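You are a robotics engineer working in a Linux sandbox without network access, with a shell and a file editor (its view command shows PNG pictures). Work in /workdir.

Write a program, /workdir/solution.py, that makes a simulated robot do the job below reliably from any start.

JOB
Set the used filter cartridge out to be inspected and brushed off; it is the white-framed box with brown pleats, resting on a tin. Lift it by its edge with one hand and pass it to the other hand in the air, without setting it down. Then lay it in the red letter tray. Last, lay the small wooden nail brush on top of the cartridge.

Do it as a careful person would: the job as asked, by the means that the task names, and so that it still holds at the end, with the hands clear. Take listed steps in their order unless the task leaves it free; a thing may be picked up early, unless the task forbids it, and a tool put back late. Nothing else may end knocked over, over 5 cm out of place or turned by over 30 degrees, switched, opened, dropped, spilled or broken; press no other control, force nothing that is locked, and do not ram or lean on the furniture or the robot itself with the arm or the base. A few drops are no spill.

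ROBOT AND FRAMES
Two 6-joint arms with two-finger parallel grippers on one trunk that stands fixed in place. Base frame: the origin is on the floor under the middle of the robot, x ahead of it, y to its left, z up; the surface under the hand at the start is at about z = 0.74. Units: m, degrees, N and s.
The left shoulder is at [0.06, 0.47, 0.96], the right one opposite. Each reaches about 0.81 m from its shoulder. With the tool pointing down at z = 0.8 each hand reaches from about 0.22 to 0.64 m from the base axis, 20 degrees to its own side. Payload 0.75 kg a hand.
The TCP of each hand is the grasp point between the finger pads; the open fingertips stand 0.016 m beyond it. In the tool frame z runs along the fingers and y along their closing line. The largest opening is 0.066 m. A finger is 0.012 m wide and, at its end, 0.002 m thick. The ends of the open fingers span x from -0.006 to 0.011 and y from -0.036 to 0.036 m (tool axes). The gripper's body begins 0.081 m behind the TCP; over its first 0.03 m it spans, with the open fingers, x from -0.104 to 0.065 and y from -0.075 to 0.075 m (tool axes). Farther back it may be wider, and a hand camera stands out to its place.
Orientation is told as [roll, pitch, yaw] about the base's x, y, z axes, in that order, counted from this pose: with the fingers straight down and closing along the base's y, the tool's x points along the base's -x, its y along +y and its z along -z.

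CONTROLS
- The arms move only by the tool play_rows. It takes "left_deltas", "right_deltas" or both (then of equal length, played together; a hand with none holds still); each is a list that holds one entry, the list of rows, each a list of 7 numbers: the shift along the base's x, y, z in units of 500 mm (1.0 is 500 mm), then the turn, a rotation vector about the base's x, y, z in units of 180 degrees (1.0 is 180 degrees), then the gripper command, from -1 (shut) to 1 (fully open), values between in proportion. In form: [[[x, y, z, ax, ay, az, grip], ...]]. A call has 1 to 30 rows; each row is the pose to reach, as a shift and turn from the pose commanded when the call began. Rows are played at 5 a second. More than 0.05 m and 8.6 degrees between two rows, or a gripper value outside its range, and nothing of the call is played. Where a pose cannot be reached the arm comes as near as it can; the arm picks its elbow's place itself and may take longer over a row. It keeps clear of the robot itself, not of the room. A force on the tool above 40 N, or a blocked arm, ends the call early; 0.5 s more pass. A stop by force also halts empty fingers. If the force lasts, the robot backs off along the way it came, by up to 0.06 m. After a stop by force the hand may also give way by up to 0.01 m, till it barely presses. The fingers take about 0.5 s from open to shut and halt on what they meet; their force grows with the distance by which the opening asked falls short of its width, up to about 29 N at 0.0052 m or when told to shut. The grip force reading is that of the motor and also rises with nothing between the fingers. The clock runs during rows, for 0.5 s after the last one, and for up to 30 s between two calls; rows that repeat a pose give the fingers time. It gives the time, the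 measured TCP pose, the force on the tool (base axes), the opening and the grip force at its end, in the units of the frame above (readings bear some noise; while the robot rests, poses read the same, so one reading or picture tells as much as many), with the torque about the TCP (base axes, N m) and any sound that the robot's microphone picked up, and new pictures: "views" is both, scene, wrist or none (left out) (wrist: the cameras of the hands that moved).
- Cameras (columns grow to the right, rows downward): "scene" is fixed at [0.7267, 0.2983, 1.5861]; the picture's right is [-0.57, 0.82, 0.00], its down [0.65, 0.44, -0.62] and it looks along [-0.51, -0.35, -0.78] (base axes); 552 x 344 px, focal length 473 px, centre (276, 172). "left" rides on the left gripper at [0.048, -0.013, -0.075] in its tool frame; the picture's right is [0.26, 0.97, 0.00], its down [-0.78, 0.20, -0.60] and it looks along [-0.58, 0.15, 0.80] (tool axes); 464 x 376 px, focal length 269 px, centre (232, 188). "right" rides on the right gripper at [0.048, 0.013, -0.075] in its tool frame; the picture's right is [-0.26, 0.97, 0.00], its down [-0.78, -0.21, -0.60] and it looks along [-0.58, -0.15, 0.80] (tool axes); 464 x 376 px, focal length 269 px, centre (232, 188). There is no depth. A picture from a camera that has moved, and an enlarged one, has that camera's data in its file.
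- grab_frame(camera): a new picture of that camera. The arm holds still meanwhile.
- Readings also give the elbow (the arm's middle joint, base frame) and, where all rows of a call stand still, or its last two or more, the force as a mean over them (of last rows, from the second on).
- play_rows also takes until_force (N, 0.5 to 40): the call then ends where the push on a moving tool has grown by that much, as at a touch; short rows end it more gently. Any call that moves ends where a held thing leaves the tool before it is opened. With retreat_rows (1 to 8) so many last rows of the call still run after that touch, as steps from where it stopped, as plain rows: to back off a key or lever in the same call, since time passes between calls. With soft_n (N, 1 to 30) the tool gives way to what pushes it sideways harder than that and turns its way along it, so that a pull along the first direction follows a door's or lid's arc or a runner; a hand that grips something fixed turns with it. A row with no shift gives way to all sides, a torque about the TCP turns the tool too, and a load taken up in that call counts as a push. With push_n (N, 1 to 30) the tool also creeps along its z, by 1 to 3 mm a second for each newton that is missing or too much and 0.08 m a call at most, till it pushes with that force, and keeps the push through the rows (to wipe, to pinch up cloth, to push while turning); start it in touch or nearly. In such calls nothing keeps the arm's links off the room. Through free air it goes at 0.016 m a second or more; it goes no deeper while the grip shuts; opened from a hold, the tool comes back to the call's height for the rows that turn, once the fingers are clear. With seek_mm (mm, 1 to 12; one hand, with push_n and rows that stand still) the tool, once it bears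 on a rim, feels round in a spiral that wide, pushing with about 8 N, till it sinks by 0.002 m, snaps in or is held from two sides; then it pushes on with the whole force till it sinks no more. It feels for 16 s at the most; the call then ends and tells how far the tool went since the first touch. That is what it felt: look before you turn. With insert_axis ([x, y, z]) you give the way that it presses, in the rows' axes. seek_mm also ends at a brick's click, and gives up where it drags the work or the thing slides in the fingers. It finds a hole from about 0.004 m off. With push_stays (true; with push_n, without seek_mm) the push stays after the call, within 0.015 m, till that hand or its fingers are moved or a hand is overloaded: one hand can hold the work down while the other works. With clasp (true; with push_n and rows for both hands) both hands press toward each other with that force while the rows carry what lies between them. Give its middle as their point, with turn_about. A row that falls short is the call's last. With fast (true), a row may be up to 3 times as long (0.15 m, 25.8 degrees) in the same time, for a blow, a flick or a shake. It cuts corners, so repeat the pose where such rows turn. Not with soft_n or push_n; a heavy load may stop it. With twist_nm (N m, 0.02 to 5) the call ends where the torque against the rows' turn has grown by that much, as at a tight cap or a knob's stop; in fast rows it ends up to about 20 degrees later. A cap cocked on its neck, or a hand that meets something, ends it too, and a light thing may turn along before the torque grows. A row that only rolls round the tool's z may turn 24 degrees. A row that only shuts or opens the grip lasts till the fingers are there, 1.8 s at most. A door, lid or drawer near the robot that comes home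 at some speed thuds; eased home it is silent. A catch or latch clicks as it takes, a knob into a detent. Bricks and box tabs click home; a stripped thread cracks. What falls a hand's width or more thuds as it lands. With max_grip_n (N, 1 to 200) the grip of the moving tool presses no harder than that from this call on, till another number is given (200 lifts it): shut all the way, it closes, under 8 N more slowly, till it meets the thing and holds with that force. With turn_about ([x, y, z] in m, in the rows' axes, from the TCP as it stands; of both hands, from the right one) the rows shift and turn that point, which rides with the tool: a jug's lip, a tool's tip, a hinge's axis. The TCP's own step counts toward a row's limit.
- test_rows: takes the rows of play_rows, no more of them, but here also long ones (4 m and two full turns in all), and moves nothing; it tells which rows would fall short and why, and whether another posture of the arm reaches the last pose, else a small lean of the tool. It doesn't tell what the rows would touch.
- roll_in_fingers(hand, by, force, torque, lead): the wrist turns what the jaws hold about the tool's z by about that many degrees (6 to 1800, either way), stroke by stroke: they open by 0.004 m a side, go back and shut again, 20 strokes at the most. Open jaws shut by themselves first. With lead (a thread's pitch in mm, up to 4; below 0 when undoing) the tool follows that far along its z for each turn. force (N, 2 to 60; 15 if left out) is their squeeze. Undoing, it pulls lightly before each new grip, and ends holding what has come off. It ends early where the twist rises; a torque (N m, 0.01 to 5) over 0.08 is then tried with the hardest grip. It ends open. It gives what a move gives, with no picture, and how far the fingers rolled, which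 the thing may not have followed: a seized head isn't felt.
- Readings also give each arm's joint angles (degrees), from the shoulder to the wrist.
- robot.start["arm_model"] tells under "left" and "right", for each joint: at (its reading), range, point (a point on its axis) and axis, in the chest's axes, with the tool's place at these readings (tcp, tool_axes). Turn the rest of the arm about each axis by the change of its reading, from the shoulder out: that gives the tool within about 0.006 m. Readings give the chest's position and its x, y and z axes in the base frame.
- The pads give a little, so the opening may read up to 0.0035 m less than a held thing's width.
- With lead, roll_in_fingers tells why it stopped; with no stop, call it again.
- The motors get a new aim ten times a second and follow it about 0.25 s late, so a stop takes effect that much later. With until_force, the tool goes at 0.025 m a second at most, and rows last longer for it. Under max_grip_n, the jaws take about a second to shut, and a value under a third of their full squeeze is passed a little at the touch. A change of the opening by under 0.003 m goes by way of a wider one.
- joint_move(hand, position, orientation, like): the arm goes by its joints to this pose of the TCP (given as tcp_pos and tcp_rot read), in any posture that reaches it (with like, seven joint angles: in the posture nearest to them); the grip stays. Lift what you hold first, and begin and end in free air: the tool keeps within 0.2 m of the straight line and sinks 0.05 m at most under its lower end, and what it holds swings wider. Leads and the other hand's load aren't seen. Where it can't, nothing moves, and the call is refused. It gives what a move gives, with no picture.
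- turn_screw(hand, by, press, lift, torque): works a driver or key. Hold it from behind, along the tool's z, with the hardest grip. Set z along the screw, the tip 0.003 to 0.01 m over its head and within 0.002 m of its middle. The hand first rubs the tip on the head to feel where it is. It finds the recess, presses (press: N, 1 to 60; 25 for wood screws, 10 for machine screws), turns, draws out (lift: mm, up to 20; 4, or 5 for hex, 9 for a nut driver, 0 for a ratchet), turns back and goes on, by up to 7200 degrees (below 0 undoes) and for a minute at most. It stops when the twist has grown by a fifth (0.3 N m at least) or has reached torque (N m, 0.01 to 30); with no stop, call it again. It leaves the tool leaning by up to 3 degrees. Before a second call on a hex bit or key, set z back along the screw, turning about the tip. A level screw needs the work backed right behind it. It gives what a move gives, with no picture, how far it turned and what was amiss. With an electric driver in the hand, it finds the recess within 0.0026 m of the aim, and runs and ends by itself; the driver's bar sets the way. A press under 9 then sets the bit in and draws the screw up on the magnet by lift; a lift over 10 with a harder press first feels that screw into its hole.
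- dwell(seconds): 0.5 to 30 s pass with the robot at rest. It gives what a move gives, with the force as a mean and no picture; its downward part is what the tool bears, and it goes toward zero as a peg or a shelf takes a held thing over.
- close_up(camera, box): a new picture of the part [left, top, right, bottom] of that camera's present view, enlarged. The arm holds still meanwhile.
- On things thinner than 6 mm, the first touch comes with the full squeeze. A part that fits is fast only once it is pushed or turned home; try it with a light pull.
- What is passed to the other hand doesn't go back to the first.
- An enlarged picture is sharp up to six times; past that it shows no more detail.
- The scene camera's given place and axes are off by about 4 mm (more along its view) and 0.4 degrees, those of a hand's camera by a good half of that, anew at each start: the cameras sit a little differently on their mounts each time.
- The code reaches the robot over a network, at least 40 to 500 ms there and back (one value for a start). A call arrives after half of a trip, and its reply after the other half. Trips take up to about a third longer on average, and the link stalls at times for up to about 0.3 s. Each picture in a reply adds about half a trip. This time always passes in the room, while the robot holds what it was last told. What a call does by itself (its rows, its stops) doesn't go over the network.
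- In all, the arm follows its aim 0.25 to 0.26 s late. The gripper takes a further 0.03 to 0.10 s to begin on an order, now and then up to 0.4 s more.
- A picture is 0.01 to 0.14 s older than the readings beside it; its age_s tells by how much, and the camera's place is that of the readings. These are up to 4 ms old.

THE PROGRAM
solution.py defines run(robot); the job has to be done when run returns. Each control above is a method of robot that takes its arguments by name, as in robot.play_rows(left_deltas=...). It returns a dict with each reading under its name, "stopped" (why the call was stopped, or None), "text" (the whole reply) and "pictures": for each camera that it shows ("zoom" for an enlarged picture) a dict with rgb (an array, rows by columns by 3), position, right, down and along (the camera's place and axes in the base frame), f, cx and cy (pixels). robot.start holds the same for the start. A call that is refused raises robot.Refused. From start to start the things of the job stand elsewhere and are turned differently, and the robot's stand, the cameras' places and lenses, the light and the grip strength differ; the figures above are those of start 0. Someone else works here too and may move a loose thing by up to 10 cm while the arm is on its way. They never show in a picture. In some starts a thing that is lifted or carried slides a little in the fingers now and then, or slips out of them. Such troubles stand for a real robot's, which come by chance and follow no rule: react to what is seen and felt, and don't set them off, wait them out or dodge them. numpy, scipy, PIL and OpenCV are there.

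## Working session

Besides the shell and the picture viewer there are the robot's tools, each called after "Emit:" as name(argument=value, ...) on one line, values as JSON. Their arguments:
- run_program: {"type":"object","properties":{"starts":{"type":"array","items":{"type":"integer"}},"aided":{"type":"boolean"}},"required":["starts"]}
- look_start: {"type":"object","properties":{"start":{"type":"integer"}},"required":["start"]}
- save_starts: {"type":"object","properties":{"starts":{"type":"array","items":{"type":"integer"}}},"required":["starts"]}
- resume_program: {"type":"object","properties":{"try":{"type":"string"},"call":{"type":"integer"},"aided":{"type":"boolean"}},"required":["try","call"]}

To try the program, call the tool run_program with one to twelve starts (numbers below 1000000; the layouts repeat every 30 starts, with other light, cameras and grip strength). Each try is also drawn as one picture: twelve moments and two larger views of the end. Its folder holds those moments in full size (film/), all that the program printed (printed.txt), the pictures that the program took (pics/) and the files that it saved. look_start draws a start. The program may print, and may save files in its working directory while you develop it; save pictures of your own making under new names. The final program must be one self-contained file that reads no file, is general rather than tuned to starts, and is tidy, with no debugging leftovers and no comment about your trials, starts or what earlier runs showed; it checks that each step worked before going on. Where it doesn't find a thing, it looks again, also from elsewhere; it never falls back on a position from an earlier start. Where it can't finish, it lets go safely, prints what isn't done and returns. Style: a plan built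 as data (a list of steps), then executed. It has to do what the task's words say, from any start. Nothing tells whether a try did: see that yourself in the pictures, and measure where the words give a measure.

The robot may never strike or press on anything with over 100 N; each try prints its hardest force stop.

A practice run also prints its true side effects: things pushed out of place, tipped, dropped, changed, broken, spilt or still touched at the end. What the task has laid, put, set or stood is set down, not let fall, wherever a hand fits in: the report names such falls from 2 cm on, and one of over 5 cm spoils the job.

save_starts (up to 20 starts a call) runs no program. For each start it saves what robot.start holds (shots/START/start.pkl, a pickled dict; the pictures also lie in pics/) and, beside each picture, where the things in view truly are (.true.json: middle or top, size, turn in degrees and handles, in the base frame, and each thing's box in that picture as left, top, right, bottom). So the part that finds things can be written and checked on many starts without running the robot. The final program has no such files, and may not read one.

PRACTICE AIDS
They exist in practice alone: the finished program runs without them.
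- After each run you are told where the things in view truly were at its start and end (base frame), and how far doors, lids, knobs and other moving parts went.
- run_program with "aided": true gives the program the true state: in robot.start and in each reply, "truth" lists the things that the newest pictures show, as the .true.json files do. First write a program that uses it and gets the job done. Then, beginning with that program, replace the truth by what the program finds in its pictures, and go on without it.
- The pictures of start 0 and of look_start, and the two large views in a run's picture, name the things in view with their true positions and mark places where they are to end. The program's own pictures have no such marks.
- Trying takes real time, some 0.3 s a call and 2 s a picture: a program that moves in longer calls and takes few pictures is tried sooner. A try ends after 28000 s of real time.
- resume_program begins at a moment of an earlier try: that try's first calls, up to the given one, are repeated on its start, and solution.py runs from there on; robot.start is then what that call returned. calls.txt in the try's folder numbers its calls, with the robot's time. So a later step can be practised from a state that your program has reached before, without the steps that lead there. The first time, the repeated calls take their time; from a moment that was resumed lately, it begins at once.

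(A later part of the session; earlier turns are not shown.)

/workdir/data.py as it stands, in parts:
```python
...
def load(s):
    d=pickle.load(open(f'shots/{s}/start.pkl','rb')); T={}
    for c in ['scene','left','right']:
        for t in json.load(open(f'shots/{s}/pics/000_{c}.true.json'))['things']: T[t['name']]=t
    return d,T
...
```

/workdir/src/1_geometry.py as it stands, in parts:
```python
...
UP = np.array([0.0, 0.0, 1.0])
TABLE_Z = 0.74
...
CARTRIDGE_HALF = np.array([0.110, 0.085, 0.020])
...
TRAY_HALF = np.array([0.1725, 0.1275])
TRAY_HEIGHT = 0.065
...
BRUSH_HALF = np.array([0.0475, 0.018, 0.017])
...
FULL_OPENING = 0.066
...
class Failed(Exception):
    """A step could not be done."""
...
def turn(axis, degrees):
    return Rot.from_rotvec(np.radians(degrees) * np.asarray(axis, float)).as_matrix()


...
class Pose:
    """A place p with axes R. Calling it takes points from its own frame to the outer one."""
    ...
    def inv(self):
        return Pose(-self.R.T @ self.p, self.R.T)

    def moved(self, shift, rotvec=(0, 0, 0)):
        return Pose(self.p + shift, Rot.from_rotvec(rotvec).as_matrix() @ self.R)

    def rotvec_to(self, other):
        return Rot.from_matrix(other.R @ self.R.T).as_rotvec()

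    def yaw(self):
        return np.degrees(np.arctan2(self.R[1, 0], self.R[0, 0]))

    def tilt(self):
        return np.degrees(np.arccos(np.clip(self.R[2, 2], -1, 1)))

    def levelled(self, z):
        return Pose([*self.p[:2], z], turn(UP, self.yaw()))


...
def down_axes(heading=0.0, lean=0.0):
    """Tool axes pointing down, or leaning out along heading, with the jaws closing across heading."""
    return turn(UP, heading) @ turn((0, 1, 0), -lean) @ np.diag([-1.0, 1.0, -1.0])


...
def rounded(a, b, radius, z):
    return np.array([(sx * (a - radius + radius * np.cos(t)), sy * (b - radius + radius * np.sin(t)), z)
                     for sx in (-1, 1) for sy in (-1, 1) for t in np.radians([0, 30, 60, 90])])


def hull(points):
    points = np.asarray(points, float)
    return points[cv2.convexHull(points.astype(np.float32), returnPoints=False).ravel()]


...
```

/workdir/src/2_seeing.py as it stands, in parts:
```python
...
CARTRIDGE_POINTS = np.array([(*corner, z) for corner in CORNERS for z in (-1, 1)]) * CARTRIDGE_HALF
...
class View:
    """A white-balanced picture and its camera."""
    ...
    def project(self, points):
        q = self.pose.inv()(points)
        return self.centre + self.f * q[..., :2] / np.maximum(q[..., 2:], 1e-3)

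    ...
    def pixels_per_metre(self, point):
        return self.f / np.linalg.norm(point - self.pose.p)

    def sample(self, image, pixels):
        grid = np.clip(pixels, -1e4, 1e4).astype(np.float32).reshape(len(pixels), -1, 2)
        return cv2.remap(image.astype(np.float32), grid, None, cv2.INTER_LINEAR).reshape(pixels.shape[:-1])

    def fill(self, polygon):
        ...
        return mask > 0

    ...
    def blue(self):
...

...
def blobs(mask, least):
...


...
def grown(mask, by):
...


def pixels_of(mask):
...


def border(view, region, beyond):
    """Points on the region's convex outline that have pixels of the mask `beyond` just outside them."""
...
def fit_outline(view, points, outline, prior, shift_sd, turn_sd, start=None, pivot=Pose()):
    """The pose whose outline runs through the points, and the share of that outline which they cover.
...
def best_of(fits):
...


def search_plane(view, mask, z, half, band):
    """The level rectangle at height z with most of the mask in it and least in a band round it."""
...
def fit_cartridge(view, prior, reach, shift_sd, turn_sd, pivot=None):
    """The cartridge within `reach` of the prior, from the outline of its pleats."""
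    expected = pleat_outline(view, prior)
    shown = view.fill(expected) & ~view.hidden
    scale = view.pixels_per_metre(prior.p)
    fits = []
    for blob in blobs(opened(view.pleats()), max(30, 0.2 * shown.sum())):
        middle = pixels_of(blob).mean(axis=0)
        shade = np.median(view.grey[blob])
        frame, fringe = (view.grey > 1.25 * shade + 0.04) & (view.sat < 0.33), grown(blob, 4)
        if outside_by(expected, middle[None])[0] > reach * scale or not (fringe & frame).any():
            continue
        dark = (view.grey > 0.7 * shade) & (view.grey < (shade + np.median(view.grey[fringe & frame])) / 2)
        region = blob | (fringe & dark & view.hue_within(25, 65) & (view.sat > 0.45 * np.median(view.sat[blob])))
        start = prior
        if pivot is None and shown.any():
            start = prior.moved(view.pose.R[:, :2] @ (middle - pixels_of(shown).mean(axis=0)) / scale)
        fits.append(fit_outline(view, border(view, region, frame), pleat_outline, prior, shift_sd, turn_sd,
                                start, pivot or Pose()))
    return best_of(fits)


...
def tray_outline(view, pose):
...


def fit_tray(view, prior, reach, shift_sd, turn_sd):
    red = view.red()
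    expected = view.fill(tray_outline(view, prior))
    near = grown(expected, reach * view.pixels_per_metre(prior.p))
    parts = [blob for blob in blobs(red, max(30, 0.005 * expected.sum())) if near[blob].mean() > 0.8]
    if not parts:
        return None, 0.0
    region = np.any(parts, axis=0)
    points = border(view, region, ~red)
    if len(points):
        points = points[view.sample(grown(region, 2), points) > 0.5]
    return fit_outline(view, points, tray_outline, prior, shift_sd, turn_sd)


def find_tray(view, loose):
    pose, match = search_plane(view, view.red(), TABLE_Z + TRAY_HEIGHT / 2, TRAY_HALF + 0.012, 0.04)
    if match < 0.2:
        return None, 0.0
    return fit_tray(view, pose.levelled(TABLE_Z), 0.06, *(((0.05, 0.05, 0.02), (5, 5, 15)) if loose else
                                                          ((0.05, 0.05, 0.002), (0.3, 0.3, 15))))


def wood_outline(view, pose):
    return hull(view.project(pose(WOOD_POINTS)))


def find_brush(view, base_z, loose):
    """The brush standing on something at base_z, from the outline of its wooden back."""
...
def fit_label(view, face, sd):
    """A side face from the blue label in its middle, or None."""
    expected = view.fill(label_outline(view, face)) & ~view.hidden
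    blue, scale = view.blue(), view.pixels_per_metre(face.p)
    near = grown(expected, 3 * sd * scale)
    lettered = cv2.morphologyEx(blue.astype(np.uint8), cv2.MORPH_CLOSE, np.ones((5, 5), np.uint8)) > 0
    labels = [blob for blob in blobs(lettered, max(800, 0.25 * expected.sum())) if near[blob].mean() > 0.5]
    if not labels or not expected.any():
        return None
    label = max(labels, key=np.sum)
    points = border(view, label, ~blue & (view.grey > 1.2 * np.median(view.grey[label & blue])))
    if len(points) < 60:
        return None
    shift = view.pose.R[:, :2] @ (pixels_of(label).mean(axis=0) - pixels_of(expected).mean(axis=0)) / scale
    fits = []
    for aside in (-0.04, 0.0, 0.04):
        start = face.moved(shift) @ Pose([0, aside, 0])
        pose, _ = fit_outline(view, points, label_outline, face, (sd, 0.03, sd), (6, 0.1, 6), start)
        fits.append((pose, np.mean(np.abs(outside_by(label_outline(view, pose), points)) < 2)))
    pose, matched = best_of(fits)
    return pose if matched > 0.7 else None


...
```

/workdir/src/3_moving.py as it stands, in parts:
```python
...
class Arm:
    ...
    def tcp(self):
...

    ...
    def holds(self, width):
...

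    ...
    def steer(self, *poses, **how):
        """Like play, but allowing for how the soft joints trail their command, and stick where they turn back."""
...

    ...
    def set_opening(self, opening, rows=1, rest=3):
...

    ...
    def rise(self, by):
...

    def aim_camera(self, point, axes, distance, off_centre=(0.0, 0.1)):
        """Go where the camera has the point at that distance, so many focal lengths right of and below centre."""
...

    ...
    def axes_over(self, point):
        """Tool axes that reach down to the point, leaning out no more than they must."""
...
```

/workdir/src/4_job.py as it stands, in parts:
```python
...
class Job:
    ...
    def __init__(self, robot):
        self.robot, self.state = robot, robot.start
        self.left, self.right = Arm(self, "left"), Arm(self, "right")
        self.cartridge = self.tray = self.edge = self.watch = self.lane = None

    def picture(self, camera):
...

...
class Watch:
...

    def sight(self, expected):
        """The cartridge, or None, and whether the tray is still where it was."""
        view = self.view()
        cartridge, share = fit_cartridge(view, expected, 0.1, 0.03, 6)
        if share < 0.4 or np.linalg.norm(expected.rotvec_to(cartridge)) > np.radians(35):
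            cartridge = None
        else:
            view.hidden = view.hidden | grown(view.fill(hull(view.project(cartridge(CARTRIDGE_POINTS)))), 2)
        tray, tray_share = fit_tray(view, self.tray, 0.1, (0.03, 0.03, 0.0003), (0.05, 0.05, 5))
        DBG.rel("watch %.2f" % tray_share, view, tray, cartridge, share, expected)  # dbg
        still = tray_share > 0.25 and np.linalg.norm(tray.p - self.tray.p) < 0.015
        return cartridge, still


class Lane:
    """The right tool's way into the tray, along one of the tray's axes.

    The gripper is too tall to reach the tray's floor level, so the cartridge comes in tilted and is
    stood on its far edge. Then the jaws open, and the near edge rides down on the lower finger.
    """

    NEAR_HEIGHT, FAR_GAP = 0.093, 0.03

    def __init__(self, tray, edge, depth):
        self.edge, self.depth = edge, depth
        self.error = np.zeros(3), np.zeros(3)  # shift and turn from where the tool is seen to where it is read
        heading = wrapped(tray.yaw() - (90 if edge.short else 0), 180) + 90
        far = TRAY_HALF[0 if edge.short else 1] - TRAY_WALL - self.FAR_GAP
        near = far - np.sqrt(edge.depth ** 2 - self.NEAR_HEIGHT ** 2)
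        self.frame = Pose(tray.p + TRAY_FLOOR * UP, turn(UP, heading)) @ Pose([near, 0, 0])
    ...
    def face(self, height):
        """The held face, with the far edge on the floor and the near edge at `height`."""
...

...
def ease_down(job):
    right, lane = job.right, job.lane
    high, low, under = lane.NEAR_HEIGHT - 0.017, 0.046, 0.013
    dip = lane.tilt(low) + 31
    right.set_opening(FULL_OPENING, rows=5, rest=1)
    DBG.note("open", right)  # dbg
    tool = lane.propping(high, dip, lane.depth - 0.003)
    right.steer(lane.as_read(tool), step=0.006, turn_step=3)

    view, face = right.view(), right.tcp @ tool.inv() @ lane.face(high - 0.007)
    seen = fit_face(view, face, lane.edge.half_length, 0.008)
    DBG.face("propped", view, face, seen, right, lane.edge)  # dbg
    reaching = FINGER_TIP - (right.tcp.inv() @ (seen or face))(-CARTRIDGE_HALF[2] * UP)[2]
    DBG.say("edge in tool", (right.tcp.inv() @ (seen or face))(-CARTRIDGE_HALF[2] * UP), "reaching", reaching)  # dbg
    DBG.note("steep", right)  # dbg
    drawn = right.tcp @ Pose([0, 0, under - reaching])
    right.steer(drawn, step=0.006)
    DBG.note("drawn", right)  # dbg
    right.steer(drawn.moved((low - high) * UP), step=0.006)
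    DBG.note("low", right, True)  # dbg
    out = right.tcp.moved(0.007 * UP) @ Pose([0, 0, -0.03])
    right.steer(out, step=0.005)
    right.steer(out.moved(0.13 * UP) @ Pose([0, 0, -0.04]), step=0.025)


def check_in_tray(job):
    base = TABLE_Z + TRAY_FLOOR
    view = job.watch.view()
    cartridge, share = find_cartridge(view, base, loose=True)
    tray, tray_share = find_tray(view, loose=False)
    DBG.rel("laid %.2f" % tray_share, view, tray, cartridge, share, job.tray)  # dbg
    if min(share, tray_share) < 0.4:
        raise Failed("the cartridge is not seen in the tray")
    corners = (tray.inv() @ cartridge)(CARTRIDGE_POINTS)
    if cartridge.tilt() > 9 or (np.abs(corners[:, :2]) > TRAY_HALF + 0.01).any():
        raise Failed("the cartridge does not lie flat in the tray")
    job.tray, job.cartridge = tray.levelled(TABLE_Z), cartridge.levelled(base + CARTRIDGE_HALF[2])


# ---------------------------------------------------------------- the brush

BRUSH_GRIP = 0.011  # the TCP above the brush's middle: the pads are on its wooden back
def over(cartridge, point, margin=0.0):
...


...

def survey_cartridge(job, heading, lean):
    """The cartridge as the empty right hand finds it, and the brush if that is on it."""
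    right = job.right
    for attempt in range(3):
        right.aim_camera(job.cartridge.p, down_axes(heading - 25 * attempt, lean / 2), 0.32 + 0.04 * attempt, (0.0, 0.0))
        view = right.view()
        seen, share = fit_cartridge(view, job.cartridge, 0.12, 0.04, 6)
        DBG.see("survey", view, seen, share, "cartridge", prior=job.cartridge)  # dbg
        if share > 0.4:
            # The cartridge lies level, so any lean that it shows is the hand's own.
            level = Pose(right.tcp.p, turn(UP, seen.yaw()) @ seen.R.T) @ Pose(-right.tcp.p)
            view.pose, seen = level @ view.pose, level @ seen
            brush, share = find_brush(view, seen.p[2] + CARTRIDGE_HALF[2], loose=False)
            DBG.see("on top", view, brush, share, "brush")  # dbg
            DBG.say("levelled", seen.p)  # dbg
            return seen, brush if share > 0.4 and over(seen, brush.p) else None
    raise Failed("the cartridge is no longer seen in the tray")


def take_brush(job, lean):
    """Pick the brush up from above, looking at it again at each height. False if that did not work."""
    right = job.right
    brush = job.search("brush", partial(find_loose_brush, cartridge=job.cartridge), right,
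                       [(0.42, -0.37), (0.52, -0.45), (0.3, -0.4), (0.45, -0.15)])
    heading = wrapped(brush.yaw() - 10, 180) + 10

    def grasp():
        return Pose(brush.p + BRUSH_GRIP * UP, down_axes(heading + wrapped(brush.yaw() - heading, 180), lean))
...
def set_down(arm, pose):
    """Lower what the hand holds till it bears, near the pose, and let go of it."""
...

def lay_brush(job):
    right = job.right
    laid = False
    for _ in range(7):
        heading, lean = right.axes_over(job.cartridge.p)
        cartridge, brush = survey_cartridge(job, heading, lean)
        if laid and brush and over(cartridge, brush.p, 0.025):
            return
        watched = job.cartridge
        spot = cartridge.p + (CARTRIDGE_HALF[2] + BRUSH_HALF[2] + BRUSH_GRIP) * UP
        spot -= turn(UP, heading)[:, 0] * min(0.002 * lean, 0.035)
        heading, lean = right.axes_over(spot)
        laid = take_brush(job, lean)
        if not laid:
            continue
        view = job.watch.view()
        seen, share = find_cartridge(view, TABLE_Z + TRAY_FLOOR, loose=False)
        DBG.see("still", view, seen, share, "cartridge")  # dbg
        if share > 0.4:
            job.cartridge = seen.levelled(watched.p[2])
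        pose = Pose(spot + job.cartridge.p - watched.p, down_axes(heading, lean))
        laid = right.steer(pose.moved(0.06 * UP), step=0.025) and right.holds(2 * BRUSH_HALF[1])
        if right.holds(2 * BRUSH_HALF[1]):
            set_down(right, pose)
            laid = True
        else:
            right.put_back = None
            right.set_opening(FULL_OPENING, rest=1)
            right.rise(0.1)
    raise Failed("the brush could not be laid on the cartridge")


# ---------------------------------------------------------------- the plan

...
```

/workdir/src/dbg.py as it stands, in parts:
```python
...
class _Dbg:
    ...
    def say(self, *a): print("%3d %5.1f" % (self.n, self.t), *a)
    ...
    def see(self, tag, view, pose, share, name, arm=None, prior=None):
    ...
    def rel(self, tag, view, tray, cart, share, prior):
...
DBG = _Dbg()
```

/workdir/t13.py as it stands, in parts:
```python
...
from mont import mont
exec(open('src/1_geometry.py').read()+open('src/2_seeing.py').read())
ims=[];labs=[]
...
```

View /workdir/v/m1.jpg

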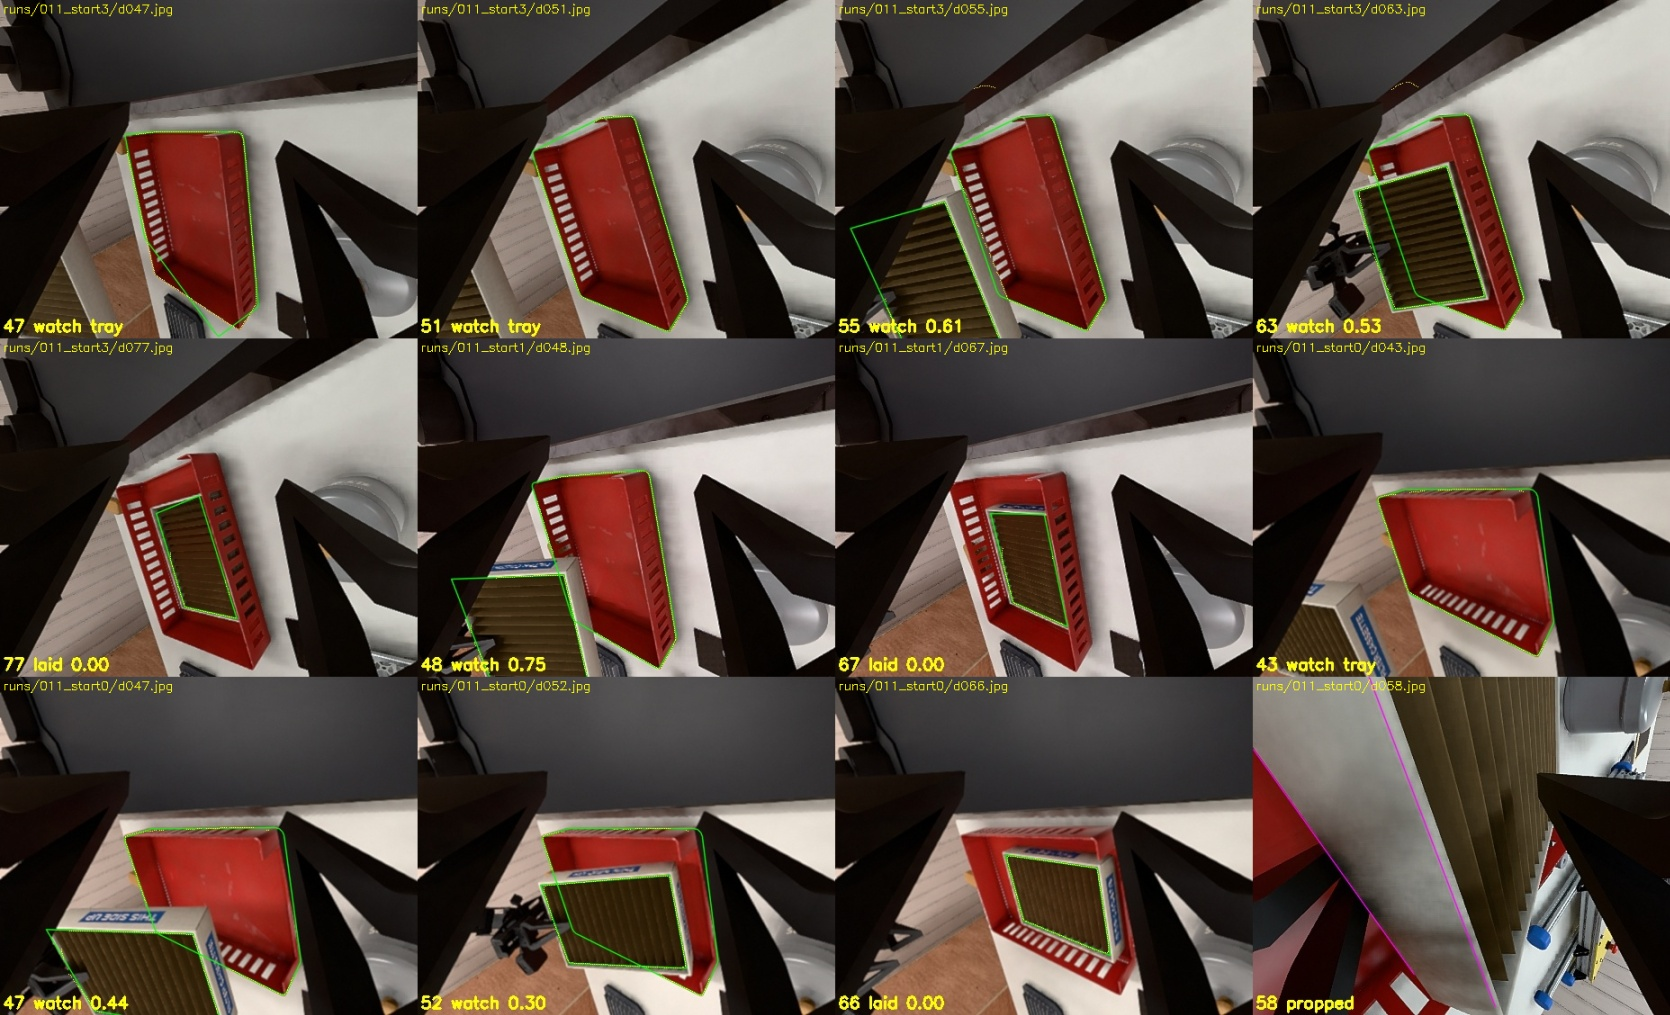

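```bash
cd /workdir && python3 - <<'E'
s=open('src/2_seeing.py').read()
a=s.index("def fit_tray("); b=s.index("def wood_outline")
s=s[:a]+'''def fit_tray(view, prior, reach, shift_sd, turn_sd):
    """The tray within `reach` of the prior, from the outline of its red parts."""
    red, scale = view.red(), view.pixels_per_metre(prior.p)
    expected = view.fill(tray_outline(view, prior))
    near, inside = grown(expected, reach * scale), grown(expected, 0.012 * scale)
    parts = [blob for blob in blobs(red, max(30, 0.005 * expected.sum())) if near[blob].mean() > 0.8]
    if not parts:
        return None, 0.0
    largest = max(map(np.sum, parts))
    region = np.any([blob for blob in parts if blob.sum() > 0.3 * largest or inside[blob].mean() > 0.9], axis=0)
    points = border(view, region, ~red)
    if len(points):
        points = points[view.sample(grown(region, 2), points) > 0.5]
    start = prior.moved(view.shift_between(expected, view.fill(hull(pixels_of(region))), prior.p))
    return best_of([fit_outline(view, points, tray_outline, prior, shift_sd, turn_sd, pose) for pose in (prior, start)])


def find_tray(view, loose):
    pose, match = search_plane(view, view.red(), TABLE_Z + TRAY_HEIGHT / 2, TRAY_HALF + 0.012, 0.04)
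    if match < 0.15:
        return None, 0.0
    sds = ((0.05, 0.05, 0.02), (3, 3, 15)) if loose else ((0.05, 0.05, 0.002), (0.3, 0.3, 15))
    return best_of([fit_tray(view, pose.levelled(TABLE_Z) @ Pose(R=turn(UP, k)), 0.08, *sds) for k in (0, 90)])


'''+s[b:]
s=s.replace('''    def sample(self, image, pixels):''','''    def shift_between(self, mask, other, point):
        """The shift across the view that takes a thing at the point from one mask to the other."""
        step = pixels_of(other).mean(axis=0) - pixels_of(mask).mean(axis=0) if mask.any() else np.zeros(2)
        return self.pose.R[:, :2] @ step / self.pixels_per_metre(point)

    def sample(self, image, pixels):''')
s=s.replace('''        start = prior
        if pivot is None and shown.any():
            start = prior.moved(view.pose.R[:, :2] @ (middle - pixels_of(shown).mean(axis=0)) / scale)
''','''        start = prior if pivot else prior.moved(view.shift_between(shown, blob, prior.p))
''')
s=s.replace('''    blue, scale = view.blue(), view.pixels_per_metre(face.p)
    near = grown(expected, 3 * sd * scale)
''','''    blue, near = view.blue(), grown(expected, 3 * sd * view.pixels_per_metre(face.p))
''')
s=s.replace("    if not labels or not expected.any():","    if not labels:")
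s=s.replace('''    shift = view.pose.R[:, :2] @ (pixels_of(label).mean(axis=0) - pixels_of(expected).mean(axis=0)) / scale
''','')
s=s.replace("face.moved(shift) @ Pose([0, aside, 0])","face.moved(view.shift_between(expected, label, face.p)) @ Pose([0, aside, 0])")
open('src/2_seeing.py','w').write(s)

j=open('src/4_job.py').read()
a=j.index("    def sight(self"); b=j.index("class Lane")
j=j[:a]+'''    def tray_now(self, view):
        """Where the tray is in this view, or None."""
        tray, share = fit_tray(view, self.tray, 0.12, (0.03, 0.03, 0.0003), (0.05, 0.05, 8))
        view.tray_share = share  # dbg
        return tray if share > 0.2 else None

    def sight(self, expected):
        """The cartridge, or None, and whether the tray is still where it was."""
        view = self.view()
        cartridge, share = fit_cartridge(view, expected, 0.1, 0.03, 6)
        if share < 0.4 or np.linalg.norm(expected.rotvec_to(cartridge)) > np.radians(35):
            cartridge = None
        else:
            view.hidden = view.hidden | grown(view.fill(hull(view.project(cartridge(CARTRIDGE_POINTS)))), 2)
        tray = self.tray_now(view)
        DBG.rel("watch %.2f" % view.tray_share, view, tray, cartridge, share, expected)  # dbg
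        return cartridge, tray is not None and np.linalg.norm(tray.p - self.tray.p) < 0.015


'''+j[b:]
j=j.replace("NEAR_HEIGHT, FAR_GAP = 0.093, 0.03","NEAR_HEIGHT, FAR_GAP = 0.093, 0.032")
a=j.index("def check_in_tray"); b=j.index("# ---------------------------------------------------------------- the brush")
j=j[:a]+'''def survey(job):
    """The empty right hand's view from above, with the cartridge and the tray (or None) in it."""
    right = job.right
    heading, lean = right.axes_over(job.cartridge.p)
    for attempt in range(3):
        right.aim_camera(job.cartridge.p, down_axes(heading - 25 * attempt, lean / 2), 0.34 + 0.04 * attempt, (0, 0))
        view = right.view()
        cartridge, share = fit_cartridge(view, job.cartridge, 0.12, 0.04, 6)
        DBG.see("survey", view, cartridge, share, "cartridge", prior=job.cartridge)  # dbg
        if share > 0.4:
            return view, cartridge
    raise Failed("the cartridge is not seen in the tray")


def check_in_tray(job):
    view, cartridge = job.surveyed = survey(job)
    around = cartridge(rounded(*(CARTRIDGE_HALF[:2] + 0.02), 0.03, CARTRIDGE_HALF[2]))
    in_view = view.sample(~view.hidden, view.project(around)) > 0.5
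    in_red = view.sample(grown(view.red(), 5), view.project(around)) > 0.5
    DBG.say("in tray", in_red.sum(), in_view.sum(), cartridge.tilt())  # dbg
    if cartridge.tilt() > 12 or in_red.sum() < 0.5 * in_view.sum():
        raise Failed("the cartridge does not lie flat in the tray")


'''+j[b:]
j=j.replace('''    right.steer(out.moved(0.13 * UP) @ Pose([0, 0, -0.04]), step=0.025)
''','''    right.steer(out.moved(0.13 * UP) @ Pose([0, 0, -0.04]), step=0.025)
    job.cartridge = lane.face(0) @ lane.edge.frame.inv()
''')
j=j.replace("self.watch = self.lane = None","self.watch = self.lane = self.surveyed = None")
a=j.index("def survey_cartridge"); b=j.index("def take_brush")
j=j[:a]+'''def read_survey(job):
    """The cartridge where the right hand finds it, and the brush if that is on it."""
    view, cartridge = job.surveyed or survey(job)
    job.surveyed = None
    # The cartridge lies level, so any lean that it shows is the hand's own.
    level = Pose(job.right.tcp.p, turn(UP, cartridge.yaw()) @ cartridge.R.T) @ Pose(-job.right.tcp.p)
    view.pose, cartridge = level @ view.pose, level @ cartridge
    brush, share = find_brush(view, cartridge.p[2] + CARTRIDGE_HALF[2], loose=False)
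    DBG.see("on top", view, brush, share, "brush")  # dbg
    DBG.say("levelled", cartridge.p)  # dbg
    return cartridge, brush if share > 0.4 and over(cartridge, brush.p) else None


'''+j[b:]
a=j.index("def lay_brush"); b=j.index("# ---------------------------------------------------------------- the plan")
j=j[:a]+'''def lay_brush(job):
    right, watch = job.right, job.watch
    laid = False
    for _ in range(7):
        cartridge, brush = read_survey(job)
        if laid and brush and over(cartridge, brush.p, 0.025):
            return
        heading, lean = right.axes_over(cartridge.p)
        spot = cartridge.p + (CARTRIDGE_HALF[2] + BRUSH_HALF[2] + BRUSH_GRIP) * UP
        spot -= turn(UP, heading)[:, 0] * min(0.002 * lean, 0.035)
        heading, lean = right.axes_over(spot)
        laid = False
        if not take_brush(job, lean):
            continue
        view = watch.view()
        tray = watch.tray_now(view)
        DBG.see("still", view, tray, view.tray_share, "tray")  # dbg
        if tray and np.linalg.norm(tray.p - watch.tray.p) > 0.015:
            moved, watch.tray = tray @ watch.tray.inv(), tray
            spot, job.cartridge = moved(spot), moved @ job.cartridge
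        pose = Pose(spot, down_axes(heading, lean))
        right.steer(pose.moved(0.06 * UP), step=0.025)
        laid = right.holds(2 * BRUSH_HALF[1])
        if laid:
            set_down(right, pose)
        else:
            right.put_back = None
            right.set_opening(FULL_OPENING, rest=1)
            right.rise(0.1)
    raise Failed("the brush could not be laid on the cartridge")


'''+j[b:]
open('src/4_job.py','w').write(j)
E
python3 build.py && cat > t14.py <<'E'
from data import *
exec(open('src/1_geometry.py').read()+open('src/2_seeing.py').read())
import glob,sys
def kview(f,side='left'):
    k=pickle.load(open(f,'rb')); p=k['pic']; p['rgb']=cv2.imdecode(p['rgb'],1)
    v=View(p,side if p['rgb'].shape[0]==376 and k.get('fingers',True) else None); v.pose=Pose(*k['pose']); return k,v
def draw(view):
    im = np.ascontiguousarray(view.picture["rgb"][..., ::-1]).copy()
    for points, polygon in view.marks:
        cv2.polylines(im, [np.round(np.clip(polygon, -2000, 2000) * 16).astype(np.int32)], True, (0, 255, 0), 1, cv2.LINE_AA, 4)
        for q in points: im[int(np.clip(round(q[1]), 0, im.shape[0] - 1)), int(np.clip(round(q[0]), 0, im.shape[1] - 1))] = (0, 255, 255)
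    for l in getattr(view, "lines", None) or []: cv2.line(im, *[tuple(np.round(np.clip(p, -2000, 2000) * 16).astype(int).tolist()) for p in l], (255, 0, 255), 1, cv2.LINE_AA, 4)
    return im
if __name__=='__main__':
  for f in sorted(glob.glob('runs/011*/k*_watch.pkl')+glob.glob('runs/011*/k*_laid.pkl')):
    k,v=kview(f)
    if k['tag']=='watch tray': t,s=find_tray(v,True); T=t.levelled(.74); print(f,t.p,round(t.yaw()),t.tilt().round(1),s)
    else:
        t,s=fit_tray(v,T.moved([.05,-.06,0]),.12,(0.03, 0.03, 0.0003), (0.05, 0.05, 8)); print('   ',f,t.p,round(t.yaw()),s)
E
python3 t14.py; python3 t5.py | awk '{printf "%s:%s/%s ",$1,$2,$3}'
```

```text
runs/011_start0/k043_watch.pkl [ 0.3567 -0.0983  0.7308] -87 4.2 0.6203526567022133
    runs/011_start0/k047_watch.pkl [ 0.3568 -0.0979  0.74  ] -87 0.4505509393100449
    runs/011_start0/k049_watch.pkl [ 0.3565 -0.098   0.7399] -87 0.3340977879435958
    runs/011_start0/k052_watch.pkl [ 0.3567 -0.0981  0.7399] -87 0.3026519122247272
    runs/011_start0/k066_laid.pkl [ 0.3561 -0.0979  0.7399] -87 0.5810699720100159
runs/011_start1/k044_watch.pkl [ 0.4238 -0.1639  0.7614] 2 3.7 0.9229806559641568
    runs/011_start1/k048_watch.pkl [ 0.4241 -0.1639  0.7398] 2 0.7707558410900863
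    runs/011_start1/k050_watch.pkl [ 0.4244 -0.164   0.7399] 2 0.63887328126658
    runs/011_start1/k053_watch.pkl [ 0.4239 -0.1633  0.7399] 2 0.6634725478088587
    runs/011_start1/k067_laid.pkl [ 0.424  -0.1619  0.74  ] 2 0.9150023316503525
runs/011_start3/k047_watch.pkl [ 0.4204 -0.1603  0.7493] 0 1.4 0.9411136967431624
runs/011_start3/k051_watch.pkl [ 0.4158 -0.1639  0.7561] 0 2.1 0.8603607620194361
    runs/011_start3/k055_watch.pkl [ 0.416  -0.1634  0.7399] 0 0.6692804623685086
    runs/011_start3/k057_watch.pkl [ 0.4157 -0.1637  0.7399] 0 0.5923508596225137
    runs/011_start3/k059_watch.pkl [ 0.4159 -0.1638  0.7399] 0 0.5585920189827687
    runs/011_start3/k063_watch.pkl [ 0.416  -0.1638  0.7399] 0 0.6047132970489466
    runs/011_start3/k077_laid.pkl [ 0.4159 -0.1613  0.7399] -1 0.8583620678253487
0:0.88/0.94 1:0.73/0.67 2:0.62/0.90 3:0.98/0.68 4:0.59/0.84 5:0.97/0.76 6:0.85/0.81 7:0.95/0.77 8:0.57/0.73 9:0.72/0.81 10:0.97/0.82 11:0.89/0.54 12:0.75/0.84 13:0.96/0.82 14:0.74/0.75 15:0.95/0.84 16:0.63/0.81 17:0.86/0.83 18:0.92/0.82 19:0.57/0.83 20:0.57/0.72 21:0.72/0.65 22:0.82/0.69 23:0.94/0.77 24:0.86/0.84 25:0.87/0.83 26:0.61/0.86 27:0.92/0.68 28:0.79/0.67 29:0.94/0.85 30:0.87/0.75 31:0.00/0.68 32:0.59/0.62 33:0.76/0.68 34:0.57/0.83 35:0.87/0.82 36:0.98/0.73 37:0.71/0.77 38:0.54/0.33 39:0.91/0.64 
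```

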